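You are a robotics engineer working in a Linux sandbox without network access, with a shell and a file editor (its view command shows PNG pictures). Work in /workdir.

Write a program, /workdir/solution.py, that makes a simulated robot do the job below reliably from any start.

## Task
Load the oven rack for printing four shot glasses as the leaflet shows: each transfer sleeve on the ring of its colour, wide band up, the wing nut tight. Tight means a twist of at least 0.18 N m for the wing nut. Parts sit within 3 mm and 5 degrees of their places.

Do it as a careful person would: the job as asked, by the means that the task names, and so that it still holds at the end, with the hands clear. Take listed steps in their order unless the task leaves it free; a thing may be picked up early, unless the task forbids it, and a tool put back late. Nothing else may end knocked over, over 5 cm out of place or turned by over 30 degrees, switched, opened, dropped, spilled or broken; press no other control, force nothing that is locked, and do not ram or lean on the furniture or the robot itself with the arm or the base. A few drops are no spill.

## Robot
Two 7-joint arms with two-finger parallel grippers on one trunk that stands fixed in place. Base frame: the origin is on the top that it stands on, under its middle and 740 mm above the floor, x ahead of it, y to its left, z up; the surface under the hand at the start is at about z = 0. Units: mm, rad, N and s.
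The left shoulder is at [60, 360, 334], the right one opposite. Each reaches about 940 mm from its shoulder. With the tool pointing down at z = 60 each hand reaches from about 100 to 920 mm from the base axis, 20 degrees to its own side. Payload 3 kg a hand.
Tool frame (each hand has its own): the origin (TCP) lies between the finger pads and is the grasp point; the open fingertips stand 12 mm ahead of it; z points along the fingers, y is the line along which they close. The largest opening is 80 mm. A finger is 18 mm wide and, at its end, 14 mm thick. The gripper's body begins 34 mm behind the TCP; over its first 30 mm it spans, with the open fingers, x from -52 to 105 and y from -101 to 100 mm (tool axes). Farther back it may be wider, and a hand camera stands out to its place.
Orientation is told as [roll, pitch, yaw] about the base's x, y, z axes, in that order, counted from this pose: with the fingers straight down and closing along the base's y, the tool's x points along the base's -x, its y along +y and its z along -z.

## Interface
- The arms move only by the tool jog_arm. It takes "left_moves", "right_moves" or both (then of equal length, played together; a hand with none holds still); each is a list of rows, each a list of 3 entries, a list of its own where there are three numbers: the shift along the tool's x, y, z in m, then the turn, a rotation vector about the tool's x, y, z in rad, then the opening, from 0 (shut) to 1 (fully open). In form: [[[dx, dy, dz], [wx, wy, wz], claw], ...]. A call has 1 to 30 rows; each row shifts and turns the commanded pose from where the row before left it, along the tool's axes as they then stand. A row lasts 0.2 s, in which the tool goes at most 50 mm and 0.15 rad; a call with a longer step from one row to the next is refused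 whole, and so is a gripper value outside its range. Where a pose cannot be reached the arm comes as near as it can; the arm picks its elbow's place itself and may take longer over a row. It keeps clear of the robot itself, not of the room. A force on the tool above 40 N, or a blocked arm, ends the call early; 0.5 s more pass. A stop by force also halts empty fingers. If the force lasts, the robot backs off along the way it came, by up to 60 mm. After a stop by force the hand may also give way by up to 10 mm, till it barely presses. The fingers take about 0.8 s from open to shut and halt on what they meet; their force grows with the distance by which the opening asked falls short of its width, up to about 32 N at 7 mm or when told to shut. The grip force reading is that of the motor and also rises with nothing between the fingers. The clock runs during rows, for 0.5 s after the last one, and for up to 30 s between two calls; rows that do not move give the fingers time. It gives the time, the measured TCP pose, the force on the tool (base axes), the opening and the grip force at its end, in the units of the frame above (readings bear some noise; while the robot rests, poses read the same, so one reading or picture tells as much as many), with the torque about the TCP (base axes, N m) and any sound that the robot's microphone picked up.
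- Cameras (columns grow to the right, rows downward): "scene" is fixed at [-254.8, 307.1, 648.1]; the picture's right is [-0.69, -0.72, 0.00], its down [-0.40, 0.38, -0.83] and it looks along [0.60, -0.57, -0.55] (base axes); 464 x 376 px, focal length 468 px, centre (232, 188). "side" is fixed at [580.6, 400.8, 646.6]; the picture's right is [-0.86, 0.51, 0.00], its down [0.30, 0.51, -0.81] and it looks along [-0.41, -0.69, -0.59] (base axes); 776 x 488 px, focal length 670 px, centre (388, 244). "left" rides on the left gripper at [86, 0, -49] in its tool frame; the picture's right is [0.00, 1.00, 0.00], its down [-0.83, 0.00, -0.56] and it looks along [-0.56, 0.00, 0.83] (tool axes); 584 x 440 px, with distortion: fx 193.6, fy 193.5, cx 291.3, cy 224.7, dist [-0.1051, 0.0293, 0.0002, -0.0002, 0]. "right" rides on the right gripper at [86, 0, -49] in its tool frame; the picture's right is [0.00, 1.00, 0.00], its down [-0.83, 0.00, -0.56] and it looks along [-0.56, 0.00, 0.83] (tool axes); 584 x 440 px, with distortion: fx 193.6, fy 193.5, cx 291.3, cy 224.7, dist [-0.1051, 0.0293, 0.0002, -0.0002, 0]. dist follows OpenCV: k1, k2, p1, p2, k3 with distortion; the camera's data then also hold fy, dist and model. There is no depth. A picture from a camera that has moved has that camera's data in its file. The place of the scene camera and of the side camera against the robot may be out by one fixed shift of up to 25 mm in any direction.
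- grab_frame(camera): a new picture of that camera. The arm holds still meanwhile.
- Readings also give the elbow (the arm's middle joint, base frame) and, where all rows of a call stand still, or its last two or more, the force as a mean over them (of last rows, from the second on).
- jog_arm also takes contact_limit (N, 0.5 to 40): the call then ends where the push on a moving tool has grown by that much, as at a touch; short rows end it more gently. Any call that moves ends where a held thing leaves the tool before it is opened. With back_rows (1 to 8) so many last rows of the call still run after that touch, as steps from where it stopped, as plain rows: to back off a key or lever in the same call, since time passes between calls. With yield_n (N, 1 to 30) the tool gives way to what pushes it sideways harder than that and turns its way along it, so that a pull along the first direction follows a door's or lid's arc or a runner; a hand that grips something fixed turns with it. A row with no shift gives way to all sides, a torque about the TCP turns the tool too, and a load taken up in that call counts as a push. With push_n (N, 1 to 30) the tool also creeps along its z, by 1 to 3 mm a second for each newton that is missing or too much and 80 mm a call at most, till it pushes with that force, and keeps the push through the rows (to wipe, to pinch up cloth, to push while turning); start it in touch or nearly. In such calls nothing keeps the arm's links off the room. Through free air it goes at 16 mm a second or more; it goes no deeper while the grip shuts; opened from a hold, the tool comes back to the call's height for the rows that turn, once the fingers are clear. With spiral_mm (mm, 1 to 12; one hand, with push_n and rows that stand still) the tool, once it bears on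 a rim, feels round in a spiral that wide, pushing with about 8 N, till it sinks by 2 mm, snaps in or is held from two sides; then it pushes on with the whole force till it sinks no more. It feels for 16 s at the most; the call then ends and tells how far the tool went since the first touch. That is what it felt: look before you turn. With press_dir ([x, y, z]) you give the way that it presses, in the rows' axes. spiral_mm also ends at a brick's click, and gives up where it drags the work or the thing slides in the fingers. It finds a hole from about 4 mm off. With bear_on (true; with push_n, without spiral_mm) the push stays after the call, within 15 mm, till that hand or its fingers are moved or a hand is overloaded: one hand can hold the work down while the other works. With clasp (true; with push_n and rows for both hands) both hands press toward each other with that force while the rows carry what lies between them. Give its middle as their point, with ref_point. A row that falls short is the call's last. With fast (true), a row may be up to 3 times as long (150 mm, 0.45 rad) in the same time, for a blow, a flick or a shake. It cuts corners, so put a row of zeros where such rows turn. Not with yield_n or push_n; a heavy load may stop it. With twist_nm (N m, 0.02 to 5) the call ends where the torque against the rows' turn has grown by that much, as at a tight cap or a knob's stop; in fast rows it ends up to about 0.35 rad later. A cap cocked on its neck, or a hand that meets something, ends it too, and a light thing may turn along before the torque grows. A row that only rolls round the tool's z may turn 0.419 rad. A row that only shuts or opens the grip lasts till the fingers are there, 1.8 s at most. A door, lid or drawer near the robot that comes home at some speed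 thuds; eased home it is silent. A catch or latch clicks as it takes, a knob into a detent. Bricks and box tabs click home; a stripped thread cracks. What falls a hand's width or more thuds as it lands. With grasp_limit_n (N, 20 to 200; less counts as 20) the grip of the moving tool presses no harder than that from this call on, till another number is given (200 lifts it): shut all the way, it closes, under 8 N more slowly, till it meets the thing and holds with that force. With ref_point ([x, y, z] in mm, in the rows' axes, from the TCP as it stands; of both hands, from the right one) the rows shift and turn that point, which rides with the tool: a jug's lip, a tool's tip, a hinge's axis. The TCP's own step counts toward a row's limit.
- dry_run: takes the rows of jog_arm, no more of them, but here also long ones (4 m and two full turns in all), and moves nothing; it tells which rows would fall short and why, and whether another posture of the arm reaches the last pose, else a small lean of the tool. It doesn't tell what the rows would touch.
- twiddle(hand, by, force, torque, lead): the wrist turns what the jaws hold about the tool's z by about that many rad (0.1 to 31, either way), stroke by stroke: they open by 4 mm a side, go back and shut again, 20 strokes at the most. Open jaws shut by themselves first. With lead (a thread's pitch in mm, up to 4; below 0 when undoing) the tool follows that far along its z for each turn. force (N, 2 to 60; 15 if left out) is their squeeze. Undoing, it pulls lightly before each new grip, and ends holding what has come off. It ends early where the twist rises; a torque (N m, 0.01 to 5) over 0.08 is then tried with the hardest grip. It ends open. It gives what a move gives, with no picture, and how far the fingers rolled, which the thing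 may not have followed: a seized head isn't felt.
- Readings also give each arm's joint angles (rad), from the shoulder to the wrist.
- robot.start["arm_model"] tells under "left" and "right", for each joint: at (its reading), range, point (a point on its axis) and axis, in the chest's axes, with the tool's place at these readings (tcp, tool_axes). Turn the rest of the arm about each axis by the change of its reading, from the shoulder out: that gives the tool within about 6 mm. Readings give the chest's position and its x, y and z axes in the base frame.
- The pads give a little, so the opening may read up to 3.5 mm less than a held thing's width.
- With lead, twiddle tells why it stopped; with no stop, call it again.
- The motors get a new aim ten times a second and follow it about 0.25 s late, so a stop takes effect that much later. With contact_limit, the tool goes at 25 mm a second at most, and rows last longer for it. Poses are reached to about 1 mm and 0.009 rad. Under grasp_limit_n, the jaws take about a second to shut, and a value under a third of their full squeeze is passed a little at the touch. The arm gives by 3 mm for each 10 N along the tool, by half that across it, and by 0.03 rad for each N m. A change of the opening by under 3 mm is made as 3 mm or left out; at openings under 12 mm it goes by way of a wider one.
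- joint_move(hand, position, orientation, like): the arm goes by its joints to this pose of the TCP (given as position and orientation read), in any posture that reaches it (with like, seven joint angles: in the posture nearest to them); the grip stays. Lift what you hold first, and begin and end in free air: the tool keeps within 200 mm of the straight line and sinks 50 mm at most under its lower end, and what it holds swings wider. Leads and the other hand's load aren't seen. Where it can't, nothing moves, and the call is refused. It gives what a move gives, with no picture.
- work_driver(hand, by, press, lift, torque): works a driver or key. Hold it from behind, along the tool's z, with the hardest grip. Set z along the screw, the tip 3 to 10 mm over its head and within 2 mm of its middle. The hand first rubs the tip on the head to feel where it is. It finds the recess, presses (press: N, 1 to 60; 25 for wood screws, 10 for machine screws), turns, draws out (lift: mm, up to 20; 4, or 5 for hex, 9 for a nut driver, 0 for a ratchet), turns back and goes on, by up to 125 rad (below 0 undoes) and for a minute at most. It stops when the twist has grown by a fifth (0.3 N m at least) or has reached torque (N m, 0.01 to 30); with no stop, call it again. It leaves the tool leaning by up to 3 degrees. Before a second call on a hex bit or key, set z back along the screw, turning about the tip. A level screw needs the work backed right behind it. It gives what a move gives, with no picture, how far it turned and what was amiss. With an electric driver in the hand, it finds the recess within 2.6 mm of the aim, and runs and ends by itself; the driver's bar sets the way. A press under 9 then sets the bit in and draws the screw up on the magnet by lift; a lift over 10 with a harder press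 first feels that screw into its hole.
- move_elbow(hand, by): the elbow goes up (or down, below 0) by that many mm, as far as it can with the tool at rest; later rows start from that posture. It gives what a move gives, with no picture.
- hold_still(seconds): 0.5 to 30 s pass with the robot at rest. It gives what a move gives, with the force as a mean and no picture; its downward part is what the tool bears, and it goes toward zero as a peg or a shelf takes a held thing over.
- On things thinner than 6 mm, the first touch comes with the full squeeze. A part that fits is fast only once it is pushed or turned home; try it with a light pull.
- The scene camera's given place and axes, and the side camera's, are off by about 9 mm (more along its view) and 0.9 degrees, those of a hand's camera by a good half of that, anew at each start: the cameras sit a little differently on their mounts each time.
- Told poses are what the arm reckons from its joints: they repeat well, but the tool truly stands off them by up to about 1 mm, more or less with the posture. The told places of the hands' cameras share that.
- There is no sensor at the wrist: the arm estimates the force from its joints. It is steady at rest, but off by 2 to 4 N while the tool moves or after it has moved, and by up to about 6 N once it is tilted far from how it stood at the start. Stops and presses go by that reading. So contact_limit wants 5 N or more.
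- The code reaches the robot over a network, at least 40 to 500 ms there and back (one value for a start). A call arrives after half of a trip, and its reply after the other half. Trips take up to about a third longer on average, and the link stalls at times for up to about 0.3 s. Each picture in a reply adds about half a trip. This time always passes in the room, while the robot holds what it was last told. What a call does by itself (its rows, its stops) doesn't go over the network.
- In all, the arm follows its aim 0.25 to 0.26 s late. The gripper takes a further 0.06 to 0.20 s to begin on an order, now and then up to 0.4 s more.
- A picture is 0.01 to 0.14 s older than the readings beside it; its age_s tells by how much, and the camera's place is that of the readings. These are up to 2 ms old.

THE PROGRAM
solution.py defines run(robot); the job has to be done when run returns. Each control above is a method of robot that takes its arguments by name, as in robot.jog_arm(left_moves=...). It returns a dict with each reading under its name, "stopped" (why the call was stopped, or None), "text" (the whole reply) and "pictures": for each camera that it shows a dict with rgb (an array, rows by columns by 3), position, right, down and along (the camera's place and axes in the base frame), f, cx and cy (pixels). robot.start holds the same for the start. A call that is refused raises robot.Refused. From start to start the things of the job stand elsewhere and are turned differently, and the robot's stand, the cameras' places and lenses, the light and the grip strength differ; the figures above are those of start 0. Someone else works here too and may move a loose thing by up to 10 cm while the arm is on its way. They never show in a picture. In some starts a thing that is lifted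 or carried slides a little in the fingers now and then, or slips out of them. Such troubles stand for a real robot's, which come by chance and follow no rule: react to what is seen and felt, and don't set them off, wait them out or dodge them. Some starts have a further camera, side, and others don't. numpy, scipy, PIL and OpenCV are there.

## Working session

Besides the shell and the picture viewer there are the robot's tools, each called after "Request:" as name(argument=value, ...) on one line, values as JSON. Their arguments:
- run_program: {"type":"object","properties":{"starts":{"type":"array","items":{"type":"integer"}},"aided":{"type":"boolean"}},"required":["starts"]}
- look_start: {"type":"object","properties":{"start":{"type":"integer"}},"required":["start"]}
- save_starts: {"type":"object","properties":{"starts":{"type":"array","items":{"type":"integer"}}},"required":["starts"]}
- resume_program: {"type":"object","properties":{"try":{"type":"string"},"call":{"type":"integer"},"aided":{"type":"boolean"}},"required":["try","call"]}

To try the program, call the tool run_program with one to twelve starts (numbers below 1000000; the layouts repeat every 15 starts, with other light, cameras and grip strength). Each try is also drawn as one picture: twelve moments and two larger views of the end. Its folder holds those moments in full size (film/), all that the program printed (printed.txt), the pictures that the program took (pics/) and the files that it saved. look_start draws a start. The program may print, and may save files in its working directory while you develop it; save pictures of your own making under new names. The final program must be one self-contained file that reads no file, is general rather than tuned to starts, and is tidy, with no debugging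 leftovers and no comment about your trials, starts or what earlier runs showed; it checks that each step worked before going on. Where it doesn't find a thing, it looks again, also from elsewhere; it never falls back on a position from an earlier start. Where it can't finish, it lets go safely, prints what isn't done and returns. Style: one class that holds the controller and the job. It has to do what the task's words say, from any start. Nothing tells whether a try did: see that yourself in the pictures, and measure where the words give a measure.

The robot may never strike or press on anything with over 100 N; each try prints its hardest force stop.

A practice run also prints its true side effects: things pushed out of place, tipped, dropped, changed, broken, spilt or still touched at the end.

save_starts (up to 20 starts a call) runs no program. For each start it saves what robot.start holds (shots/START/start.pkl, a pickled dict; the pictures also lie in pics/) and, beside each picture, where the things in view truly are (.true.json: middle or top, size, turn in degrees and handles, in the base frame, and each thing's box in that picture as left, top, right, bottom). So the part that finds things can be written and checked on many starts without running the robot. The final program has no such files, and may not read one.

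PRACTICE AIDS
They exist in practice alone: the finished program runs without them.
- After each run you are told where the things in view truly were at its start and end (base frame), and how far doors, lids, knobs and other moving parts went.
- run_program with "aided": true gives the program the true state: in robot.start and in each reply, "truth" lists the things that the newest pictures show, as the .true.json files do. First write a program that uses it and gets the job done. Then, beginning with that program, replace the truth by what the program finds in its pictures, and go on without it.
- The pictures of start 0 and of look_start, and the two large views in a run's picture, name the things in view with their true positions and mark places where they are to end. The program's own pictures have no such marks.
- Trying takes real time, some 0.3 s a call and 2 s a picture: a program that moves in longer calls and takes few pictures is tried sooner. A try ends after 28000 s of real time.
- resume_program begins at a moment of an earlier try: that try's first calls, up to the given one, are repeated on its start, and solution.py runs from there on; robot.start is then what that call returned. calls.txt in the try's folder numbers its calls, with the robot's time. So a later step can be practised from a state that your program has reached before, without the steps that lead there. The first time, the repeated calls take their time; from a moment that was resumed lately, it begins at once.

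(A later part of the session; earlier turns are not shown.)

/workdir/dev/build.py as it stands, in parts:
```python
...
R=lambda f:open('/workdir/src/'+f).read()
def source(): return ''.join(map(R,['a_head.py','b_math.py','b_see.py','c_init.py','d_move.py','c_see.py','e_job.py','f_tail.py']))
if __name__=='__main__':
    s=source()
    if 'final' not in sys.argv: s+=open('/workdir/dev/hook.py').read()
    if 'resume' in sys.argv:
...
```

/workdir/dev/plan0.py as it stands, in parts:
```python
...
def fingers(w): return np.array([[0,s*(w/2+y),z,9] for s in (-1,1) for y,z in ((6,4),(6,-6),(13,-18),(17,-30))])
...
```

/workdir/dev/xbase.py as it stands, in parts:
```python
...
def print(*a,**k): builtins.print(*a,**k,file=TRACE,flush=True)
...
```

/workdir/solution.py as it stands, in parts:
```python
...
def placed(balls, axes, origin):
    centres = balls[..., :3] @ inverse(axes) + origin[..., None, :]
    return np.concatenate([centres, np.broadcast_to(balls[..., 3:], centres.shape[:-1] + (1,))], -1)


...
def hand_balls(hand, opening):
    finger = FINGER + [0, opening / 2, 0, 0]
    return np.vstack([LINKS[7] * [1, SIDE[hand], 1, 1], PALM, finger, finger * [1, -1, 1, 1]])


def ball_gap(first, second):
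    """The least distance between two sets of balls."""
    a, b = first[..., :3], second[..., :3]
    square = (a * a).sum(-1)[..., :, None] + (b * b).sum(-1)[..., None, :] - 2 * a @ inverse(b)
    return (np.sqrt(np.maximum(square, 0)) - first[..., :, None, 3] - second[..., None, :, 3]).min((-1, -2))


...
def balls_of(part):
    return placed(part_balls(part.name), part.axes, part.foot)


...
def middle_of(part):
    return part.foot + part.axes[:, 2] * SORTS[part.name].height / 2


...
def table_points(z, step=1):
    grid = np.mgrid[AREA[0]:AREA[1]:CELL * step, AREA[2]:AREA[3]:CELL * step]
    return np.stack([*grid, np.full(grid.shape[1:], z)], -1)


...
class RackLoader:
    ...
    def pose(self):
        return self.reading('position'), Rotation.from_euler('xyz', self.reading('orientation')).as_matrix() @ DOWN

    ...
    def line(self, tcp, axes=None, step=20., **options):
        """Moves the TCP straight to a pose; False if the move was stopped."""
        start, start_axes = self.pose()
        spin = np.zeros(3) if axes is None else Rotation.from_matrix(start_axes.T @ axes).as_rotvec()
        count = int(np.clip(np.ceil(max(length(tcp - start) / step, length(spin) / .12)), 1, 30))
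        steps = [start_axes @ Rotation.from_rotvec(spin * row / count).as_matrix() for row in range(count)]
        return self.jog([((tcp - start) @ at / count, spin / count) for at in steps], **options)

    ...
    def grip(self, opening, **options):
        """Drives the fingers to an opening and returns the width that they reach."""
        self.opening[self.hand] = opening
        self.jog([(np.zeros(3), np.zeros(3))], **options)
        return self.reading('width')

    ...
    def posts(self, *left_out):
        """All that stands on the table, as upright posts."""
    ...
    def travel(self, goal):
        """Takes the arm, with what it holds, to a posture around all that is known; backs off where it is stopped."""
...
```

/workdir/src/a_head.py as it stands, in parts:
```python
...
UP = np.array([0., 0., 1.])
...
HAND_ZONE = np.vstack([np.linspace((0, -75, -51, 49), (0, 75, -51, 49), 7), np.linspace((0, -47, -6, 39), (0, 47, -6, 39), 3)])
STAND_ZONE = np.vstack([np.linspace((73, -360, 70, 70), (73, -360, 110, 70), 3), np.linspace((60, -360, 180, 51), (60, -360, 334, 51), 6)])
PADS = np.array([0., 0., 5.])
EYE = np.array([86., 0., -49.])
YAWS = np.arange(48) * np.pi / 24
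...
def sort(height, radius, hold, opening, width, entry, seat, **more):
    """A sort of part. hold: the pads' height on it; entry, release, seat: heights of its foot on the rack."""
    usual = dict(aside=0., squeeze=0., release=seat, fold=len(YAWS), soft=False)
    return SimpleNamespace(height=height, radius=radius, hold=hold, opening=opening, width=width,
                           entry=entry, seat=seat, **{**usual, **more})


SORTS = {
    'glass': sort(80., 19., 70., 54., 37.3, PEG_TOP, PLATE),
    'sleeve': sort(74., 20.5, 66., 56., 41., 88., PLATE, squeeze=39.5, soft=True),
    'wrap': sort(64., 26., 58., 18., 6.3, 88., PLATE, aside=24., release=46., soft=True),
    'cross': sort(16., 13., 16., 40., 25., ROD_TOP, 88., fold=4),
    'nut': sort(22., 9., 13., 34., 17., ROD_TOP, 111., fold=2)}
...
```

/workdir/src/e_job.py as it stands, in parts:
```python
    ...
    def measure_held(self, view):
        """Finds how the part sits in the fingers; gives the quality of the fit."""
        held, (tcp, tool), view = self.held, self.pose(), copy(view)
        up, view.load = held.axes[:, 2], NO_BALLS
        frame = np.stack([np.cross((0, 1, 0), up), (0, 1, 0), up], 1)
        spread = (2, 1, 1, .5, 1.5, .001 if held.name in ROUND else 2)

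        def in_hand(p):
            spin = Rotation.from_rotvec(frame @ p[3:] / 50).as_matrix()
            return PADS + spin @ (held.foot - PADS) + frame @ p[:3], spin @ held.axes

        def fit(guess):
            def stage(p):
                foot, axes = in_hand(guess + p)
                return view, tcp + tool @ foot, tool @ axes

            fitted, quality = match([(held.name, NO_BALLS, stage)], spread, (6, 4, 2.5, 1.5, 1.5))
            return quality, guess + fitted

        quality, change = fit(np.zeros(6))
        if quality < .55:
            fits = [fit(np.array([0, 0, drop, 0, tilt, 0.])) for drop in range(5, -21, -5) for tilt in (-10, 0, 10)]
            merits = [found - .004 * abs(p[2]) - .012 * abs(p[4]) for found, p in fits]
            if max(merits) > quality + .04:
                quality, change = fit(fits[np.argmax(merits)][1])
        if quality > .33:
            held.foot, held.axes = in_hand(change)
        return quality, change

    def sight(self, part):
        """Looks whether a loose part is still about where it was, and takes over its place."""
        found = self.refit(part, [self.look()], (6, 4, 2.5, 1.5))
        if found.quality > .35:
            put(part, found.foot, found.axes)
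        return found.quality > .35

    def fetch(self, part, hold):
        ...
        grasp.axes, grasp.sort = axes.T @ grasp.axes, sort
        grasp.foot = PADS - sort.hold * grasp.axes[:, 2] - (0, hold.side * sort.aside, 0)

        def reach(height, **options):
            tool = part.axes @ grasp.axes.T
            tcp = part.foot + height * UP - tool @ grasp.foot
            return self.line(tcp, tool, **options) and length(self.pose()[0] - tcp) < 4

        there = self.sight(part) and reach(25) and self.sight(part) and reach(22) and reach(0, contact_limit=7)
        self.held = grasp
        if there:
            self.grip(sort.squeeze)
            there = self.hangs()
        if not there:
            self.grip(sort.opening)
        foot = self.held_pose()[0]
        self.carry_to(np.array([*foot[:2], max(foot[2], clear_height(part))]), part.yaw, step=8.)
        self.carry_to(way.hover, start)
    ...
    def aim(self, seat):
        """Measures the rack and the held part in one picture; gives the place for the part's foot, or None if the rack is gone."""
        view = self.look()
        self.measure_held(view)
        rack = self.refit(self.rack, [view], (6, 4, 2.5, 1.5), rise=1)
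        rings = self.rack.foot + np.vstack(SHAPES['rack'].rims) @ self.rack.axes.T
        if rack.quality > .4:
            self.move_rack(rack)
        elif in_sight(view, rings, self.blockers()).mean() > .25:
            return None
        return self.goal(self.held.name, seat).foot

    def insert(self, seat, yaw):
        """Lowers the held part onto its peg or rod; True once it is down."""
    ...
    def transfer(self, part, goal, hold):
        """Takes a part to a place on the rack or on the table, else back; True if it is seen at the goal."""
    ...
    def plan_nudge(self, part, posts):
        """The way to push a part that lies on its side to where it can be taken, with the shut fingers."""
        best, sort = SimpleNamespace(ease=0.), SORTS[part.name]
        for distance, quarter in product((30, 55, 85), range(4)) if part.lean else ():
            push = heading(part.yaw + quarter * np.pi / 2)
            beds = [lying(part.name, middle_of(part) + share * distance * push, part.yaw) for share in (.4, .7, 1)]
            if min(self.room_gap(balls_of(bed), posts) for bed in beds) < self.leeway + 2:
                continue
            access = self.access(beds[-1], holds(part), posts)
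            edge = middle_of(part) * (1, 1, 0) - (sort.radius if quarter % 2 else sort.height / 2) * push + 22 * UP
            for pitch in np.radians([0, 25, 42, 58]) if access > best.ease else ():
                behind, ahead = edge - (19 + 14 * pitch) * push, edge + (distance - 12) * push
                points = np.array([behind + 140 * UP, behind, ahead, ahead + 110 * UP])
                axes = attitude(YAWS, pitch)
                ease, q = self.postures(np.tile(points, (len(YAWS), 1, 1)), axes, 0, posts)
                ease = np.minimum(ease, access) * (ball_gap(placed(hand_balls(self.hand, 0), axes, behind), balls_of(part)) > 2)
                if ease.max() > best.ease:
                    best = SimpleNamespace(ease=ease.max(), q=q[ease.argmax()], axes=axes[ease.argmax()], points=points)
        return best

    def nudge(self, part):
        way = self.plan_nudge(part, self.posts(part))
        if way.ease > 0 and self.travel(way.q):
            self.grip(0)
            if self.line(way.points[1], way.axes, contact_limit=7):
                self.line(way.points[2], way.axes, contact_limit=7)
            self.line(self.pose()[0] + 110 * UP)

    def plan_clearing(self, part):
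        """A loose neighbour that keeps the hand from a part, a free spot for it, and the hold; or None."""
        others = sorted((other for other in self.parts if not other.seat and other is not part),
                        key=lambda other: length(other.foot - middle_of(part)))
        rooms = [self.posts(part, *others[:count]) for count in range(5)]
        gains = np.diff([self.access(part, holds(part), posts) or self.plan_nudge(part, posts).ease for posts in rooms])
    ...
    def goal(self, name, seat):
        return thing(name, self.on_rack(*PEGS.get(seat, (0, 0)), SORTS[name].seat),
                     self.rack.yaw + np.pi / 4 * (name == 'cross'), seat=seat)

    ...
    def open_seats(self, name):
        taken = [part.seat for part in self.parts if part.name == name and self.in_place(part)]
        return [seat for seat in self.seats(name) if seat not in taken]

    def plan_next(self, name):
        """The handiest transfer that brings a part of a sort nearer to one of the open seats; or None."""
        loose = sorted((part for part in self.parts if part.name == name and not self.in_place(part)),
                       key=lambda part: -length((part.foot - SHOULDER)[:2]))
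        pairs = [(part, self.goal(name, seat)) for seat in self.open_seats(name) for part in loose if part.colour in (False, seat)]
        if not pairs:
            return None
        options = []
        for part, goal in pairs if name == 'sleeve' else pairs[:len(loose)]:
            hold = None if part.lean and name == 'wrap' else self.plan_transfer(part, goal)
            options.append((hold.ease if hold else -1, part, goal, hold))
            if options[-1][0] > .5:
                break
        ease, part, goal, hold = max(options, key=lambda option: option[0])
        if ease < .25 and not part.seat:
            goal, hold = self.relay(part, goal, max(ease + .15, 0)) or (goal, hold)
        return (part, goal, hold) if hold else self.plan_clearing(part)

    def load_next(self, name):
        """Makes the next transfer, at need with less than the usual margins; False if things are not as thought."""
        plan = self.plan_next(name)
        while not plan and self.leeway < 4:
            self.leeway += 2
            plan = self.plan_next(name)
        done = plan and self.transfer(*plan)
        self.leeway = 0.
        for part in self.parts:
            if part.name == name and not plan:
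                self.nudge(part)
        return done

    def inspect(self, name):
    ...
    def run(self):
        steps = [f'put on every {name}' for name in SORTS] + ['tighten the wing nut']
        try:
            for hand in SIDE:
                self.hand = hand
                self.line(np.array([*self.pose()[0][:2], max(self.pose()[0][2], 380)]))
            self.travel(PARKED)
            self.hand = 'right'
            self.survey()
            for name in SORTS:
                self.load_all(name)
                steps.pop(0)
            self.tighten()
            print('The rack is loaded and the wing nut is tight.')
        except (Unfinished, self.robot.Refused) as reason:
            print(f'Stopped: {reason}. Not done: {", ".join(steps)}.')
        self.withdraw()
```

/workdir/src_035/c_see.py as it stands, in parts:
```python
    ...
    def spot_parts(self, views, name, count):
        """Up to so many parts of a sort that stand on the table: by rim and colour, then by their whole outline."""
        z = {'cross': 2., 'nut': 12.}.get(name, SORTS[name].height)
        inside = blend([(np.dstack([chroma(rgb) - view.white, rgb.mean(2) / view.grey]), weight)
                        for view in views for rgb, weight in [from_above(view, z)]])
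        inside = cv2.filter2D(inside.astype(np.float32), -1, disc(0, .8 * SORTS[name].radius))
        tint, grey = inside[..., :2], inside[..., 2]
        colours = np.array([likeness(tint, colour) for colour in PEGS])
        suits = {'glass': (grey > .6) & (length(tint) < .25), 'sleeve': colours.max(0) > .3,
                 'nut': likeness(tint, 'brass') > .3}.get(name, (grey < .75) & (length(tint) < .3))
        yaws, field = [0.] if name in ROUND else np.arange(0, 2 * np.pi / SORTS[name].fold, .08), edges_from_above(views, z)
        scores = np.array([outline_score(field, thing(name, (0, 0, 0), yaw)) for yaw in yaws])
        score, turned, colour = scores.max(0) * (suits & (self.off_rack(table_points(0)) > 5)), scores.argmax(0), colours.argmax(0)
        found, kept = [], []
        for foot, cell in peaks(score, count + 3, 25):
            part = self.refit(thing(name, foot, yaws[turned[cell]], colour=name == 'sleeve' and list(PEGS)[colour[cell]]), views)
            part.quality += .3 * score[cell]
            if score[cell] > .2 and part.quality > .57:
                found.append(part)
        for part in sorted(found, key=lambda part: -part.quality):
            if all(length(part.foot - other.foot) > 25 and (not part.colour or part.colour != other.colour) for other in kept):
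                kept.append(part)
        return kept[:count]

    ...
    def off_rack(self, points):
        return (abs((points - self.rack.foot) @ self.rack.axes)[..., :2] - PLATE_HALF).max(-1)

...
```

```bash
cd /workdir; cp -r src src_036; cat > tmp/ed13.py <<'E'
import sys; sys.path.insert(0,'/workdir/dev'); from sub import sub
sub('e_job.py',
'''        """Finds how the part sits in the fingers; gives the quality of the fit."""''',
'''        """Finds how the part sits in the fingers."""''',
'''            held.foot, held.axes = in_hand(change)
        return quality, change
''','''            held.foot, held.axes = in_hand(change)
''',
'''        there = self.sight(part) and reach(25) and self.sight(part) and reach(22) and reach(0, contact_limit=7)
''','''        care = dict(contact_limit=10) if self.leeway else {}
        there = self.sight(part) and reach(25, **care) and self.sight(part) and reach(22, **care) and reach(0, contact_limit=7)
''',
'''"""Measures the rack and the held part in one picture; gives the place for the part's foot, or None if the rack is gone."""''',
'''"""Measures the rack and the held part in one picture; gives the place for its foot, or None if the rack is gone."""''',
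'''            edge = middle_of(part) * (1, 1, 0) - (sort.radius if quarter % 2 else sort.height / 2) * push + 22 * UP
''','''            extent, corner = (sort.radius, 2) if quarter % 2 else (sort.height / 2, 9)
            edge = middle_of(part) * (1, 1, 0) - extent * push + 22 * UP
''',
'''                behind, ahead = edge - (19 + 14 * pitch) * push, edge + (distance - 12) * push
''','''                behind, ahead = edge - (17 + corner + 14 * pitch) * push, edge + (distance - 12) * push
''',
'''                ease = np.minimum(ease, access) * (ball_gap(placed(hand_balls(self.hand, 0), axes, behind), balls_of(part)) > 2)
''','''                clear = ball_gap(placed(hand_balls(self.hand, 0), axes, behind), balls_of(part)) > corner
                ease = np.minimum(ease, access) * clear
''',
'''    def nudge(self, part):
        way = self.plan_nudge(part, self.posts(part))
        if way.ease > 0 and self.travel(way.q):
            self.grip(0)
            if self.line(way.points[1], way.axes, contact_limit=7):
                self.line(way.points[2], way.axes, contact_limit=7)
            self.line(self.pose()[0] + 110 * UP)
''','''    def nudge(self, part):
        """Pushes a part that lies on its side into the open; False if there is no way to."""
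        way = self.plan_nudge(part, self.posts(part))
        if way.ease < .04:
            return False
        self.mishaps.append(way.q)
        if self.travel(way.q):
            self.grip(0)
            if self.line(way.points[1], way.axes, contact_limit=7):
                self.line(way.points[2], way.axes, contact_limit=7)
            self.line(self.pose()[0] + 110 * UP)
        return True
''',
'''        pairs = [(part, self.goal(name, seat)) for seat in self.open_seats(name) for part in loose if part.colour in (False, seat)]
''','''        pairs = [(part, self.goal(name, seat)) for seat in self.open_seats(name)
                 for part in loose if part.colour in (False, seat)]
''',
'''        """Makes the next transfer, at need with less than the usual margins; False if things are not as thought."""
        plan = self.plan_next(name)
        while not plan and self.leeway < 4:
            self.leeway += 2
            plan = self.plan_next(name)
        done = plan and self.transfer(*plan)
        self.leeway = 0.
        for part in self.parts:
            if part.name == name and not plan:
                self.nudge(part)
        return done
''','''        """Makes the next transfer, at need with less than the usual margins; False if the table has to be surveyed."""
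        done = False
        for self.leeway in (0., 2., 4.):
            plan = self.plan_next(name)
            done = plan and self.transfer(*plan)
            if plan or any(self.nudge(part) for part in self.parts if part.name == name):
                break
        self.leeway = 0.
        return done
''',
'''        steps = [f'put on every {name}' for name in SORTS] + ['tighten the wing nut']
''','''        steps = ['the glasses', 'the sleeves', 'the wraps', 'the cross', 'the wing nut', 'tightening it']
''')
sub('c_see.py',
'''        score, turned, colour = scores.max(0) * (suits & (self.off_rack(table_points(0)) > 5)), scores.argmax(0), colours.argmax(0)
        found, kept = [], []
''','''        score = scores.max(0) * (suits & (self.off_rack(table_points(0)) > 5))
        turned, colour, found, kept = scores.argmax(0), colours.argmax(0), [], []
''')
sub('a_head.py',
'''STAND_ZONE = np.vstack([np.linspace((73, -360, 70, 70), (73, -360, 110, 70), 3), np.linspace((60, -360, 180, 51), (60, -360, 334, 51), 6)])
''','''STAND_ZONE = np.vstack([np.linspace((73, -360, 70, 70), (73, -360, 110, 70), 3),
                        np.linspace((60, -360, 180, 51), (60, -360, 334, 51), 6)])
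''')
sub('e_job.py','''        done = False
        for self.leeway in (0., 2., 4.):
''','''        for leeway in (0., 2., 4.):
            self.leeway = leeway
''')
E
python tmp/ed13.py; python dev/build.py final; cat dev/build.py; awk 'length>130' solution.py; python -m pyflakes solution.py 2>&1 | head; python - <<'E'
import re
s=open('/workdir/solution.py').read()
names=set(re.findall(r'\b[A-Z][A-Z_]+\b',s))|set(re.findall(r'def (\w+)',s))
print([n for n in names if len(re.findall(r'\b'+n+r'\b',s))<2])
E
```

```text
1542 lines
import sys
R=lambda f:open('/workdir/src/'+f).read()
def source(): return ''.join(map(R,['a_head.py','b_math.py','b_see.py','c_init.py','d_move.py','c_see.py','e_job.py','f_tail.py']))
if __name__=='__main__':
    s=source()
    if 'final' not in sys.argv: s+=open('/workdir/dev/hook.py').read()
    if 'resume' in sys.argv:
        import pickle,base64,re
        run,n,code=sys.argv[2],int(sys.argv[3]),open(sys.argv[4]).read()
        L=pickle.load(open('/workdir/runs/%s/log.pkl'%run,'rb')); e=[e for e in L if e['n']<=n][-1]
        T=open('/workdir/runs/%s/trace.txt'%run).read(); extra=0
        print('state of call',e['n'],e['stack'],'-> resume at call',n+extra)
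        s=s.replace('RESUME = None','RESUME = %r'%((base64.b64encode(pickle.dumps(e['state'])),n+extra,code),))
    if 'exp' in sys.argv:
        import pickle,base64
        s=s.replace('RESUME = None','RESUME = %r'%((base64.b64encode(pickle.dumps({})),0,open(sys.argv[2]).read()),))
    compile(s,'solution.py','exec'); open('/workdir/solution.py','w').write(s); print(len(s.split('\n')),'lines')
python3.13: No module named pyflakes
['WARP_INVERSE_MAP', '__init__']
```

Request:
run_program(starts=[100,101,102,103,104,105,106,107,108,109,110,111])

```text
start 100: the program ran to its end; ended at 844 s after 551 calls; force stops 0; side effects: none; picture: runs/037_start100/film.png
truly, at the start (base frame, mm): oven rack middle [257.0, -394.0, 59.0], turned -92.0 degrees; white shot glass middle [206.0, -523.0, 40.0], turned -79.0 degrees; sunrise transfer sleeve middle [365.0, -625.0, 37.0], turned -85.0 degrees; silicone wrap middle [221.0, -237.0, 32.0], turned -89.0 degrees; white shot glass middle [291.0, -518.0, 40.0], turned -91.0 degrees; flower transfer sleeve middle [149.0, -621.0, 37.0], turned -77.0 degrees; silicone wrap middle [134.0, -159.0, 32.0], turned -119.0 degrees; white shot glass middle [419.0, -455.0, 40.0], turned -86.0 degrees; mountain transfer sleeve middle [454.0, -584.0, 37.0], turned -35.0 degrees; silicone wrap middle [291.0, -247.0, 32.0], turned -89.0 degrees; white shot glass middle [431.0, -514.0, 40.0], turned -92.0 degrees; wave transfer sleeve middle [278.0, -574.0, 37.0], turned -2.0 degrees; silicone wrap middle [306.0, -158.0, 32.0], turned -79.0 degrees; hold-down cross middle [429.0, -227.0, 8.0], turned -93.0 degrees; wing nut middle [468.0, -380.0, 11.0], turned -31.0 degrees; shipping label middle [412.0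, -65.0, 75.0], turned -90.0 degrees
truly, at the end (base frame, mm): oven rack middle [282.0, -387.0, 59.0], turned -93.0 degrees; white shot glass middle [323.0, -431.0, 48.0], turned -112.0 degrees; sunrise transfer sleeve middle [241.0, -341.0, 45.0], turned -104.0 degrees; silicone wrap middle [323.0, -431.0, 40.0], turned -101.0 degrees; white shot glass middle [328.0, -345.0, 48.0], turned -154.0 degrees; flower transfer sleeve middle [237.0, -428.0, 45.0], turned 138.0 degrees; silicone wrap middle [327.0, -345.0, 40.0], turned 160.0 degrees; white shot glass middle [237.0, -428.0, 48.0], turned 158.0 degrees; mountain transfer sleeve middle [323.0, -431.0, 45.0], turned -90.0 degrees; silicone wrap middle [236.0, -428.0, 40.0], turned -24.0 degrees; white shot glass middle [241.0, -341.0, 48.0], turned -20.0 degrees; wave transfer sleeve middle [327.0, -345.0, 45.0], turned -24.0 degrees; silicone wrap middle [242.0, -341.0, 40.0], turned -177.0 degrees; hold-down cross middle [282.0, -387.0, 96.0], turned -3.0 degrees; wing nut middle [282.0, -387.0, 115.0], turned 138.0 degrees
The rack is loaded and the wing nut is tight.

start 101: the program ran to its end; ended at 911 s after 626 calls; force stops 0; side effects: none; picture: runs/037_start101/film.png
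truly, at the start (base frame, mm): oven rack middle [293.0, -384.0, 59.0], turned -89.0 degrees; sunrise transfer sleeve middle [366.0, -599.0, 37.0], turned -89.0 degrees; silicone wrap middle [150.0, -267.0, 32.0], turned -106.0 degrees; white shot glass middle [248.0, -513.0, 40.0], turned -80.0 degrees; flower transfer sleeve middle [100.0, -583.0, 37.0], turned -84.0 degrees; silicone wrap middle [234.0, -191.0, 32.0], turned -78.0 degrees; white shot glass middle [341.0, -525.0, 40.0], turned -89.0 degrees; mountain transfer sleeve middle [443.0, -622.0, 37.0], turned -67.0 degrees; silicone wrap middle [305.0, -248.0, 32.0], turned -90.0 degrees; white shot glass middle [430.0, -510.0, 40.0], turned -112.0 degrees; wave transfer sleeve middle [291.0, -603.0, 37.0], turned -37.0 degrees; silicone wrap middle [322.0, -174.0, 32.0], turned -85.0 degrees; hold-down cross middle [424.0, -225.0, 8.0], turned -87.0 degrees; wing nut middle [443.0, -449.0, 11.0], turned -36.0 degrees; shipping label middle [412.0, -65.0, 75.0], turned -90.0 degrees; leaflet middle [585.0, -441.0, 139.0], turned -90.0 degrees
truly, at the end (base frame, mm): oven rack middle [293.0, -384.0, 59.0], turned -89.0 degrees; white shot glass middle [337.0, -426.0, 48.0], turned -115.0 degrees; sunrise transfer sleeve middle [250.0, -342.0, 45.0], turned -117.0 degrees; silicone wrap middle [337.0, -426.0, 40.0], turned -131.0 degrees; white shot glass middle [335.0, -341.0, 48.0], turned -86.0 degrees; flower transfer sleeve middle [250.0, -428.0, 45.0], turned -151.0 degrees; silicone wrap middle [335.0, -341.0, 40.0], turned -138.0 degrees; white shot glass middle [251.0, -427.0, 48.0], turned -178.0 degrees; mountain transfer sleeve middle [337.0, -426.0, 45.0], turned 177.0 degrees; silicone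 wrap middle [250.0, -428.0, 40.0], turned -143.0 degrees; white shot glass middle [249.0, -341.0, 48.0], turned 151.0 degrees; wave transfer sleeve middle [335.0, -340.0, 45.0], turned -28.0 degrees; silicone wrap middle [251.0, -342.0, 40.0], turned -30.0 degrees; hold-down cross middle [293.0, -383.0, 96.0], turned 1.0 degrees; wing nut middle [293.0, -384.0, 115.0], turned 121.0 degrees
The rack is loaded and the wing nut is tight.

start 102: the program ran to its end; ended at 946 s after 571 calls; force stops 0; side effects: none; picture: runs/037_start102/film.png
truly, at the start (base frame, mm): oven rack middle [259.0, -403.0, 59.0], turned -93.0 degrees; white shot glass middle [229.0, -533.0, 40.0], turned -92.0 degrees; sunrise transfer sleeve middle [364.0, -609.0, 37.0], turned -84.0 degrees; silicone wrap middle [218.0, -250.0, 32.0], turned -88.0 degrees; white shot glass middle [292.0, -534.0, 40.0], turned -89.0 degrees; silicone wrap middle [134.0, -160.0, 32.0], turned -78.0 degrees; white shot glass middle [443.0, -446.0, 40.0], turned -108.0 degrees; mountain transfer sleeve middle [457.0, -539.0, 37.0], turned -23.0 degrees; silicone wrap middle [321.0, -257.0, 32.0], turned -96.0 degrees; white shot glass middle [367.0, -528.0, 40.0], turned -90.0 degrees; wave transfer sleeve middle [288.0, -595.0, 37.0], turned 6.0 degrees; silicone wrap middle [280.0, -151.0, 32.0], turned -72.0 degrees; hold-down cross middle [429.0, -213.0, 8.0], turned -80.0 degrees; wing nut middle [429.0, -312.0, 11.0], turned -17.0 degrees; shipping label middle [412.0, -65.0, 75.0], turned -90.0 degrees; label feeder middle [438.0, -65.0, 38.0], turned -90.0 degrees
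truly, at the end (base frame, mm): oven rack middle [282.0, -393.0, 59.0], turned -98.0 degrees; white shot glass middle [319.0, -441.0, 48.0], turned -144.0 degrees; sunrise transfer sleeve middle [244.0, -344.0, 45.0], turned -173.0 degrees; silicone wrap middle [320.0, -441.0, 40.0], turned -176.0 degrees; white shot glass middle [330.0, -355.0, 48.0], turned -104.0 degrees; flower transfer sleeve middle [233.0, -430.0, 45.0], turned -96.0 degrees; silicone wrap middle [330.0, -356.0, 40.0], turned -97.0 degrees; white shot glass middle [245.0, -345.0, 48.0], turned 123.0 degrees; mountain transfer sleeve middle [319.0, -441.0, 45.0], turned 82.0 degrees; silicone wrap middle [233.0, -430.0, 40.0], turned -104.0 degrees; white shot glass middle [233.0, -429.0, 48.0], turned 67.0 degrees; wave transfer sleeve middle [330.0, -356.0, 45.0], turned 1.0 degrees; silicone wrap middle [244.0, -343.0, 40.0], turned -150.0 degrees; hold-down cross middle [281.0, -393.0, 96.0], turned 82.0 degrees; wing nut middle [282.0, -393.0, 115.0], turned 89.0 degrees
The rack is loaded and the wing nut is tight.

start 103: the program ran to its end; ended at 775 s after 566 calls; force stops 0; side effects: none; picture: runs/037_start103/film.png
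truly, at the start (base frame, mm): oven rack middle [269.0, -391.0, 59.0], turned -89.0 degrees; white shot glass middle [229.0, -532.0, 40.0], turned -96.0 degrees; sunrise transfer sleeve middle [362.0, -598.0, 37.0], turned -90.0 degrees; silicone wrap middle [219.0, -258.0, 32.0], turned -92.0 degrees; white shot glass middle [290.0, -526.0, 40.0], turned -90.0 degrees; flower transfer sleeve middle [91.0, -480.0, 37.0], turned -92.0 degrees; silicone wrap middle [161.0, -162.0, 32.0], turned -93.0 degrees; white shot glass middle [439.0, -470.0, 40.0], turned -85.0 degrees; mountain transfer sleeve middle [443.0, -629.0, 37.0], turned -59.0 degrees; silicone wrap middle [298.0, -252.0, 32.0], turned -96.0 degrees; white shot glass middle [420.0, -526.0, 40.0], turned -92.0 degrees; wave transfer sleeve middle [259.0, -604.0, 37.0], turned -54.0 degrees; silicone wrap middle [293.0, -146.0, 32.0], turned -86.0 degrees; hold-down cross middle [419.0, -216.0, 8.0], turned -94.0 degrees; wing nut middle [427.0, -393.0, 11.0], turned 2.0 degrees; shipping label middle [412.0, -65.0, 75.0], turned -90.0 degrees
truly, at the end (base frame, mm): oven rack middle [283.0, -389.0, 59.0], turned -89.0 degrees; white shot glass middle [327.0, -431.0, 48.0], turned -125.0 degrees; sunrise transfer sleeve middle [240.0, -346.0, 45.0], turned -103.0 degrees; silicone wrap middle [327.0, -430.0, 40.0], turned -94.0 degrees; white shot glass middle [325.0, -344.0, 48.0], turned -104.0 degrees; flower transfer sleeve middle [241.0, -431.0, 45.0], turned -120.0 degrees; silicone wrap middle [325.0, -344.0, 40.0], turned -131.0 degrees; white shot glass middle [241.0, -431.0, 48.0], turned 127.0 degrees; mountain transfer sleeve middle [327.0, -431.0, 45.0], turned 174.0 degrees;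 silicone wrap middle [240.0, -431.0, 40.0], turned -144.0 degrees; white shot glass middle [239.0, -346.0, 48.0], turned 112.0 degrees; wave transfer sleeve middle [326.0, -344.0, 45.0], turned -58.0 degrees; silicone wrap middle [239.0, -345.0, 40.0], turned -160.0 degrees; hold-down cross middle [284.0, -389.0, 96.0], turned 1.0 degrees; wing nut middle [283.0, -389.0, 115.0], turned -81.0 degrees
The rack is loaded and the wing nut is tight.

start 104: the program ran to its end; ended at 793 s after 507 calls; force stops 0; side effects: none; picture: runs/037_start104/film.png
truly, at the start (base frame, mm): oven rack middle [255.0, -380.0, 59.0], turned -87.0 degrees; white shot glass middle [161.0, -513.0, 40.0], turned -75.0 degrees; sunrise transfer sleeve middle [366.0, -614.0, 37.0], turned -85.0 degrees; silicone wrap middle [223.0, -245.0, 32.0], turned -91.0 degrees; white shot glass middle [280.0, -516.0, 40.0], turned -86.0 degrees; flower transfer sleeve middle [162.0, -581.0, 37.0], turned -53.0 degrees; silicone wrap middle [200.0, -149.0, 32.0], turned -107.0 degrees; white shot glass middle [358.0, -534.0, 40.0], turned -93.0 degrees; mountain transfer sleeve middle [434.0, -626.0, 37.0], turned -46.0 degrees; silicone wrap middle [305.0, -245.0, 32.0], turned -92.0 degrees; white shot glass middle [446.0, -501.0, 40.0], turned -55.0 degrees; wave transfer sleeve middle [247.0, -594.0, 37.0], turned -63.0 degrees; silicone wrap middle [303.0, -154.0, 32.0], turned -86.0 degrees; hold-down cross middle [419.0, -244.0, 8.0], turned -92.0 degrees; wing nut middle [420.0, -429.0, 11.0], turned -5.0 degrees; shipping label middle [412.0, -65.0, 75.0], turned -90.0 degrees
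truly, at the end (base frame, mm): oven rack middle [284.0, -389.0, 59.0], turned -87.0 degrees; white shot glass middle [329.0, -429.0, 48.0], turned -72.0 degrees; sunrise transfer sleeve middle [238.0, -347.0, 45.0], turned -91.0 degrees; silicone wrap middle [328.0, -428.0, 40.0], turned -103.0 degrees; white shot glass middle [324.0, -343.0, 48.0], turned -90.0 degrees; flower transfer sleeve middle [243.0, -434.0, 45.0], turned -117.0 degrees; silicone wrap middle [324.0, -343.0, 40.0], turned -175.0 degrees; white shot glass middle [243.0, -434.0, 48.0], turned -180.0 degrees; mountain transfer sleeve middle [328.0, -429.0, 45.0], turned -104.0 degrees; silicone wrap middle [242.0, -435.0, 40.0], turned -144.0 degrees; white shot glass middle [238.0, -348.0, 48.0], turned -74.0 degrees; wave transfer sleeve middle [325.0, -343.0, 45.0], turned -105.0 degrees; silicone wrap middle [238.0, -348.0, 40.0], turned -171.0 degrees; hold-down cross middle [284.0, -390.0, 96.0], turned -177.0 degrees; wing nut middle [284.0, -389.0, 115.0], turned -15.0 degrees
The rack is loaded and the wing nut is tight.

start 105: the program ran to its end; ended at 932 s after 563 calls; force stops 0; side effects: none; picture: runs/037_start105/film.png
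truly, at the start (base frame, mm): oven rack middle [234.0, -286.0, 59.0], turned -90.0 degrees; white shot glass middle [179.0, -428.0, 40.0], turned -70.0 degrees; sunrise transfer sleeve middle [370.0, -455.0, 37.0], turned -89.0 degrees; silicone wrap middle [223.0, -147.0, 32.0], turned -76.0 degrees; white shot glass middle [292.0, -414.0, 40.0], turned -76.0 degrees; flower transfer sleeve middle [160.0, -494.0, 37.0], turned -84.0 degrees; silicone wrap middle [106.0, -93.0, 32.0], turned -85.0 degrees; white shot glass middle [446.0, -367.0, 40.0], turned -96.0 degrees; mountain transfer sleeve middle [464.0, -524.0, 37.0], turned -86.0 degrees; silicone wrap middle [299.0, -148.0, 32.0], turned -80.0 degrees; white shot glass middle [371.0, -392.0, 40.0], turned -81.0 degrees; wave transfer sleeve middle [302.0, -522.0, 37.0], turned -15.0 degrees; silicone wrap middle [275.0, -54.0, 32.0], turned -96.0 degrees; hold-down cross middle [456.0, -108.0, 8.0], turned -102.0 degrees; wing nut middle [369.0, -242.0, 11.0], turned -18.0 degrees; shipping label middle [412.0, 35.0, 75.0], turned -90.0 degrees
truly, at the end (base frame, mm): oven rack middle [255.0, -265.0, 59.0], turned -87.0 degrees; white shot glass middle [295.0, -220.0, 48.0], turned 15.0 degrees; sunrise transfer sleeve middle [210.0, -223.0, 45.0], turned -79.0 degrees; silicone wrap middle [296.0, -220.0, 40.0], turned -104.0 degrees; white shot glass middle [300.0, -306.0, 48.0], turned -58.0 degrees; flower transfer sleeve middle [215.0, -310.0, 45.0], turned -118.0 degrees; silicone wrap middle [299.0, -305.0, 40.0], turned 2.0 degrees; white shot glass middle [214.0, -309.0, 48.0], turned 131.0 degrees; mountain transfer sleeve middle [299.0, -305.0, 45.0], turned -144.0 degrees; silicone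 wrap middle [209.0, -222.0, 40.0], turned -109.0 degrees; white shot glass middle [210.0, -223.0, 48.0], turned -71.0 degrees; wave transfer sleeve middle [296.0, -220.0, 45.0], turned -35.0 degrees; silicone wrap middle [215.0, -310.0, 40.0], turned -73.0 degrees; hold-down cross middle [255.0, -265.0, 96.0], turned 2.0 degrees; wing nut middle [255.0, -265.0, 115.0], turned -71.0 degrees
The rack is loaded and the wing nut is tight.

start 106: the program ran to its end; ended at 603 s after 482 calls; force stops 0; side effects: none; picture: runs/037_start106/film.png
truly, at the start (base frame, mm): oven rack middle [291.0, -398.0, 59.0], turned -94.0 degrees; sunrise transfer sleeve middle [362.0, -618.0, 37.0], turned -89.0 degrees; silicone wrap middle [179.0, -243.0, 32.0], turned -71.0 degrees; white shot glass middle [236.0, -532.0, 40.0], turned -91.0 degrees; silicone wrap middle [209.0, -144.0, 32.0], turned -96.0 degrees; white shot glass middle [436.0, -427.0, 40.0], turned -63.0 degrees; mountain transfer sleeve middle [437.0, -595.0, 37.0], turned -39.0 degrees; silicone wrap middle [299.0, -257.0, 32.0], turned -101.0 degrees; white shot glass middle [454.0, -502.0, 40.0], turned -60.0 degrees; wave transfer sleeve middle [303.0, -536.0, 37.0], turned -28.0 degrees; silicone wrap middle [289.0, -176.0, 32.0], turned -61.0 degrees; hold-down cross middle [426.0, -220.0, 8.0], turned -96.0 degrees; wing nut middle [439.0, -345.0, 11.0], turned 4.0 degrees; shipping label middle [412.0, -65.0, 75.0], turned -90.0 degrees; leaflet middle [601.0, -415.0, 139.0], turned -92.0 degrees; label feeder middle [438.0, -65.0, 38.0], turned -90.0 degrees
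truly, at the end (base frame, mm): oven rack middle [289.0, -396.0, 59.0], turned -93.0 degrees; white shot glass middle [330.0, -441.0, 48.0], turned -112.0 degrees; sunrise transfer sleeve middle [248.0, -349.0, 45.0], turned -104.0 degrees; silicone wrap middle [329.0, -440.0, 40.0], turned -96.0 degrees; white shot glass middle [335.0, -356.0, 48.0], turned -94.0 degrees; flower transfer sleeve middle [244.0, -436.0, 45.0], turned -158.0 degrees; silicone wrap middle [243.0, -436.0, 40.0], turned -129.0 degrees; white shot glass middle [243.0, -435.0, 48.0], turned 151.0 degrees; mountain transfer sleeve middle [330.0, -440.0, 45.0], turned -178.0 degrees; silicone wrap middle [334.0, -354.0, 40.0], turned -142.0 degrees; white shot glass middle [249.0, -350.0, 48.0], turned 143.0 degrees; wave transfer sleeve middle [334.0, -355.0, 45.0], turned 46.0 degrees; silicone wrap middle [248.0, -349.0, 40.0], turned -162.0 degrees; hold-down cross middle [289.0, -395.0, 96.0], turned -3.0 degrees; wing nut middle [289.0, -396.0, 118.0], turned 66.0 degrees
The rack is loaded and the wing nut is tight.

start 107: the program ran to its end; ended at 970 s after 543 calls; force stops 0; side effects: none; picture: runs/037_start107/film.png
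truly, at the start (base frame, mm): oven rack middle [239.0, -287.0, 59.0], turned -90.0 degrees; white shot glass middle [177.0, -419.0, 40.0], turned -105.0 degrees; sunrise transfer sleeve middle [303.0, -422.0, 37.0], turned -103.0 degrees; silicone wrap middle [237.0, -137.0, 32.0], turned -86.0 degrees; white shot glass middle [381.0, -329.0, 40.0], turned -99.0 degrees; flower transfer sleeve middle [218.0, -494.0, 37.0], turned -66.0 degrees; silicone wrap middle [101.0, -93.0, 32.0], turned -77.0 degrees; white shot glass middle [460.0, -367.0, 40.0], turned -110.0 degrees; mountain transfer sleeve middle [429.0, -486.0, 37.0], turned -58.0 degrees; silicone wrap middle [314.0, -138.0, 32.0], turned -77.0 degrees; white shot glass middle [371.0, -405.0, 40.0], turned -124.0 degrees; wave transfer sleeve middle [315.0, -494.0, 37.0], turned -20.0 degrees; silicone wrap middle [235.0, -46.0, 32.0], turned -90.0 degrees; hold-down cross middle [431.0, -116.0, 8.0], turned -93.0 degrees; wing nut middle [445.0, -304.0, 11.0], turned -2.0 degrees; leaflet middle [608.0, -245.0, 139.0], turned -92.0 degrees
truly, at the end (base frame, mm): oven rack middle [271.0, -263.0, 59.0], turned -90.0 degrees; white shot glass middle [314.0, -220.0, 48.0], turned -14.0 degrees; sunrise transfer sleeve middle [228.0, -220.0, 45.0], turned -89.0 degrees; silicone wrap middle [313.0, -305.0, 40.0], turned -107.0 degrees; white shot glass middle [228.0, -219.0, 48.0], turned 5.0 degrees; flower transfer sleeve middle [227.0, -306.0, 45.0], turned -142.0 degrees; silicone wrap middle [313.0, -219.0, 40.0], turned 21.0 degrees; white shot glass middle [228.0, -306.0, 48.0], turned 93.0 degrees; mountain transfer sleeve middle [313.0, -305.0, 45.0], turned -103.0 degrees; silicone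 wrap middle [227.0, -219.0, 40.0], turned -101.0 degrees; white shot glass middle [314.0, -306.0, 48.0], turned -146.0 degrees; wave transfer sleeve middle [313.0, -220.0, 45.0], turned -28.0 degrees; silicone wrap middle [227.0, -305.0, 40.0], turned -144.0 degrees; hold-down cross middle [270.0, -263.0, 96.0], turned 89.0 degrees; wing nut middle [271.0, -263.0, 115.0], turned 142.0 degrees
The rack is loaded and the wing nut is tight.

start 108: the program ran to its end; ended at 1186 s after 652 calls; force stops 0; side effects: none; picture: runs/037_start108/film.png
truly, at the start (base frame, mm): oven rack middle [261.0, -397.0, 59.0], turned -90.0 degrees; white shot glass middle [131.0, -512.0, 40.0], turned -127.0 degrees; sunrise transfer sleeve middle [359.0, -591.0, 37.0], turned -79.0 degrees; silicone wrap middle [229.0, -237.0, 32.0], turned -90.0 degrees; white shot glass middle [383.0, -430.0, 40.0], turned -91.0 degrees; flower transfer sleeve middle [209.0, -601.0, 37.0], turned -93.0 degrees; silicone wrap middle [117.0, -171.0, 32.0], turned -60.0 degrees; white shot glass middle [466.0, -409.0, 40.0], turned -71.0 degrees; mountain transfer sleeve middle [452.0, -551.0, 37.0], turned -60.0 degrees; silicone wrap middle [317.0, -263.0, 32.0], turned -82.0 degrees; white shot glass middle [450.0, -477.0, 40.0], turned -73.0 degrees; wave transfer sleeve middle [277.0, -615.0, 37.0], turned -49.0 degrees; silicone wrap middle [287.0, -151.0, 32.0], turned -73.0 degrees; hold-down cross middle [435.0, -229.0, 8.0], turned -83.0 degrees; wing nut middle [451.0, -331.0, 11.0], turned -10.0 degrees; leaflet middle [658.0, 175.0, 139.0], turned -90.0 degrees
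truly, at the end (base frame, mm): oven rack middle [280.0, -382.0, 59.0], turned -84.0 degrees; white shot glass middle [327.0, -420.0, 48.0], turned -77.0 degrees; sunrise transfer sleeve middle [233.0, -344.0, 45.0], turned -50.0 degrees; silicone wrap middle [317.0, -334.0, 40.0], turned -124.0 degrees; white shot glass middle [317.0, -334.0, 48.0], turned -62.0 degrees; flower transfer sleeve middle [241.0, -430.0, 45.0], turned -169.0 degrees; silicone wrap middle [327.0, -420.0, 40.0], turned -174.0 degrees; white shot glass middle [233.0, -345.0, 48.0], turned -132.0 degrees; mountain transfer sleeve middle [327.0, -420.0, 45.0], turned 89.0 degrees; silicone wrap middle [241.0, -429.0, 40.0], turned -152.0 degrees; white shot glass middle [242.0, -429.0, 48.0], turned 145.0 degrees; wave transfer sleeve middle [317.0, -334.0, 45.0], turned -133.0 degrees; silicone wrap middle [233.0, -344.0, 40.0], turned 128.0 degrees; hold-down cross middle [280.0, -382.0, 96.0], turned 6.0 degrees; wing nut middle [444.0, -352.0, 8.0], turned 14.0 degrees
Stopped: a nut is not to be seen. Not done: the wing nut, tightening it.

start 109: the program ran to its end; ended at 756 s after 564 calls; force stops 0; side effects: none; picture: runs/037_start109/film.png
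truly, at the start (base frame, mm): oven rack middle [269.0, -400.0, 59.0], turned -92.0 degrees; sunrise transfer sleeve middle [359.0, -607.0, 37.0], turned -94.0 degrees; silicone wrap middle [179.0, -263.0, 32.0], turned -100.0 degrees; white shot glass middle [286.0, -529.0, 40.0], turned -88.0 degrees; flower transfer sleeve middle [182.0, -627.0, 37.0], turned -102.0 degrees; silicone wrap middle [157.0, -143.0, 32.0], turned -91.0 degrees; white shot glass middle [407.0, -419.0, 40.0], turned -115.0 degrees; mountain transfer sleeve middle [449.0, -632.0, 37.0], turned -52.0 degrees; silicone wrap middle [277.0, -240.0, 32.0], turned -84.0 degrees; white shot glass middle [423.0, -515.0, 40.0], turned -64.0 degrees; wave transfer sleeve middle [347.0, -530.0, 37.0], turned -15.0 degrees; silicone wrap middle [268.0, -149.0, 32.0], turned -83.0 degrees; hold-down cross middle [422.0, -206.0, 8.0], turned -87.0 degrees; wing nut middle [446.0, -321.0, 11.0], turned -28.0 degrees; shipping label middle [412.0, -65.0, 75.0], turned -90.0 degrees; label feeder middle [438.0, -65.0, 38.0], turned -90.0 degrees
truly, at the end (base frame, mm): oven rack middle [280.0, -398.0, 59.0], turned -95.0 degrees; white shot glass middle [319.0, -444.0, 48.0], turned -92.0 degrees; sunrise transfer sleeve middle [241.0, -351.0, 45.0], turned -115.0 degrees; silicone wrap middle [320.0, -444.0, 40.0], turned -127.0 degrees; white shot glass middle [327.0, -359.0, 48.0], turned -157.0 degrees; flower transfer sleeve middle [233.0, -438.0, 45.0], turned 140.0 degrees; silicone wrap middle [327.0, -360.0, 40.0], turned -126.0 degrees; white shot glass middle [233.0, -437.0, 48.0], turned 128.0 degrees; mountain transfer sleeve middle [320.0, -444.0, 45.0], turned -176.0 degrees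; silicone wrap middle [233.0, -438.0, 40.0], turned -134.0 degrees; white shot glass middle [242.0, -352.0, 48.0], turned -160.0 degrees; wave transfer sleeve middle [327.0, -360.0, 45.0], turned -12.0 degrees; silicone wrap middle [242.0, -350.0, 40.0], turned 163.0 degrees; hold-down cross middle [280.0, -398.0, 96.0], turned -5.0 degrees; wing nut middle [280.0, -398.0, 115.0], turned 112.0 degrees
The rack is loaded and the wing nut is tight.

start 110: the program ran to its end; ended at 824 s after 585 calls; force stops 0; side effects: none; picture: runs/037_start110/film.png
truly, at the start (base frame, mm): oven rack middle [245.0, -391.0, 59.0], turned -93.0 degrees; white shot glass middle [208.0, -525.0, 40.0], turned -97.0 degrees; sunrise transfer sleeve middle [362.0, -638.0, 37.0], turned -83.0 degrees; silicone wrap middle [220.0, -243.0, 32.0], turned -114.0 degrees; white shot glass middle [290.0, -532.0, 40.0], turned -94.0 degrees; flower transfer sleeve middle [171.0, -632.0, 37.0], turned -51.0 degrees; silicone wrap middle [169.0, -147.0, 32.0], turned -106.0 degrees; white shot glass middle [403.0, -463.0, 40.0], turned -78.0 degrees; mountain transfer sleeve middle [448.0, -569.0, 37.0], turned -65.0 degrees; silicone wrap middle [313.0, -253.0, 32.0], turned -97.0 degrees; white shot glass middle [376.0, -529.0, 40.0], turned -105.0 degrees; wave transfer sleeve middle [278.0, -599.0, 37.0], turned -47.0 degrees; silicone wrap middle [298.0, -154.0, 32.0], turned -82.0 degrees; hold-down cross middle [424.0, -210.0, 8.0], turned -84.0 degrees; wing nut middle [459.0, -346.0, 11.0], turned -53.0 degrees; leaflet middle [658.0, 175.0, 139.0], turned -90.0 degrees
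truly, at the end (base frame, mm): oven rack middle [285.0, -393.0, 59.0], turned -92.0 degrees; white shot glass middle [326.0, -438.0, 48.0], turned -121.0 degrees; sunrise transfer sleeve middle [244.0, -348.0, 45.0], turned -103.0 degrees; silicone wrap middle [325.0, -437.0, 40.0], turned -154.0 degrees; white shot glass middle [330.0, -352.0, 48.0], turned -148.0 degrees; flower transfer sleeve middle [240.0, -434.0, 45.0], turned -172.0 degrees; silicone wrap middle [329.0, -352.0, 40.0], turned -145.0 degrees; white shot glass middle [244.0, -347.0, 48.0], turned -117.0 degrees; mountain transfer sleeve middle [326.0, -438.0, 45.0], turned 114.0 degrees; silicone wrap middle [240.0, -434.0, 40.0], turned -154.0 degrees; white shot glass middle [240.0, -434.0, 48.0], turned 148.0 degrees; wave transfer sleeve middle [329.0, -352.0, 45.0], turned -102.0 degrees; silicone wrap middle [244.0, -347.0, 40.0], turned -168.0 degrees; hold-down cross middle [285.0, -392.0, 96.0], turned -2.0 degrees; wing nut middle [285.0, -393.0, 115.0], turned 99.0 degrees
The rack is loaded and the wing nut is tight.

start 111: the program ran to its end; ended at 1011 s after 625 calls; force stops 0; side effects: none; picture: runs/037_start111/film.png
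truly, at the start (base frame, mm): oven rack middle [237.0, -397.0, 59.0], turned -85.0 degrees; white shot glass middle [224.0, -534.0, 40.0], turned -97.0 degrees; sunrise transfer sleeve middle [365.0, -624.0, 37.0], turned -108.0 degrees; silicone wrap middle [176.0, -252.0, 32.0], turned -97.0 degrees; white shot glass middle [294.0, -531.0, 40.0], turned -83.0 degrees; flower transfer sleeve middle [156.0, -561.0, 37.0], turned -49.0 degrees; silicone wrap middle [234.0, -159.0, 32.0], turned -95.0 degrees; white shot glass middle [403.0, -406.0, 40.0], turned -85.0 degrees; mountain transfer sleeve middle [450.0, -617.0, 37.0], turned -38.0 degrees; silicone wrap middle [266.0, -240.0, 32.0], turned -107.0 degrees; white shot glass middle [394.0, -498.0, 40.0], turned -88.0 degrees; wave transfer sleeve middle [260.0, -609.0, 37.0], turned -50.0 degrees; silicone wrap middle [305.0, -165.0, 32.0], turned -90.0 degrees; hold-down cross middle [414.0, -226.0, 8.0], turned -96.0 degrees; wing nut middle [445.0, -345.0, 11.0], turned -17.0 degrees; shipping label middle [412.0, -65.0, 75.0], turned -90.0 degrees
truly, at the end (base frame, mm): oven rack middle [279.0, -398.0, 59.0], turned -86.0 degrees; white shot glass middle [318.0, -351.0, 48.0], turned -108.0 degrees; sunrise transfer sleeve middle [233.0, -357.0, 45.0], turned -121.0 degrees; silicone wrap middle [326.0, -438.0, 40.0], turned 176.0 degrees; white shot glass middle [239.0, -444.0, 48.0], turned -116.0 degrees; flower transfer sleeve middle [239.0, -443.0, 45.0], turned -82.0 degrees; silicone wrap middle [239.0, -443.0, 40.0], turned -155.0 degrees; white shot glass middle [232.0, -357.0, 48.0], turned -119.0 degrees; mountain transfer sleeve middle [325.0, -439.0, 45.0], turned -150.0 degrees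; silicone wrap middle [320.0, -351.0, 40.0], turned -129.0 degrees; white shot glass middle [325.0, -438.0, 48.0], turned 143.0 degrees; wave transfer sleeve middle [319.0, -352.0, 45.0], turned -90.0 degrees; silicone wrap middle [233.0, -358.0, 40.0], turned -63.0 degrees; hold-down cross middle [279.0, -397.0, 96.0], turned 5.0 degrees; wing nut middle [279.0, -398.0, 115.0], turned 129.0 degrees
The rack is loaded and the wing nut is tight.
```

```bash
cd /workdir; ls runs/037_start106 runs/037_start106/film; ls runs/037_start106/pics | tail -20; tail -48 runs/037_start106/calls.txt | cut -c1-220
```

```text
runs/037_start106:
calls.txt
film
film.png
pics
printed.txt
solution.py

runs/037_start106/film:
00_0s.png
01_51s.png
02_75s.png
03_98s.png
04_123s.png
05_152s.png
06_204s.png
07_260s.png
08_328s.png
09_408s.png
10_505s.png
11_603s.png
446_right.json
446_right.png
448_right.json
448_right.png
450_right.json
450_right.png
456_right.json
456_right.png
462_left.json
462_left.png
464_left.json
464_left.png
466_left.json
466_left.png
520_left.json
520_left.png
522_left.json
522_left.png
524_left.json
524_left.png
431 499.7 s jog_arm
432 505.4 s jog_arm
433 507.0 s jog_arm
434 509.4 s jog_arm
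435 510.3 s jog_arm
436 511.6 s jog_arm
437 517.6 s jog_arm
438 519.2 s jog_arm
439 521.5 s jog_arm
440 522.3 s jog_arm
441 523.6 s jog_arm
442 529.2 s jog_arm
443 530.8 s jog_arm
444 532.1 s jog_arm
445 532.9 s jog_arm
446 534.5 s jog_arm
447 536.8 s jog_arm
448 537.7 s jog_arm
449 538.8 s jog_arm
450 544.2 s jog_arm
451 545.8 s jog_arm
452 548.1 s jog_arm
453 548.9 s jog_arm
454 550.2 s jog_arm
455 558.2 s jog_arm
456 559.7 s jog_arm
457 562.2 s jog_arm
458 563.0 s jog_arm
459 564.3 s jog_arm
460 571.5 s jog_arm
461 573.1 s jog_arm
462 575.4 s jog_arm
463 576.2 s jog_arm
464 577.5 s jog_arm
465 582.9 s jog_arm
466 584.5 s jog_arm
467 585.8 s jog_arm
468 586.6 s jog_arm
469 587.7 s jog_arm
470 589.1 s jog_arm
471 594.1 s joint_move
472 594.1 s grab_frame
473 595.7 s jog_arm
474 595.8 s grab_frame
475 597.4 s jog_arm
476 597.5 s grab_frame
477 598.3 s jog_arm
478 603.3 s joint_move
```

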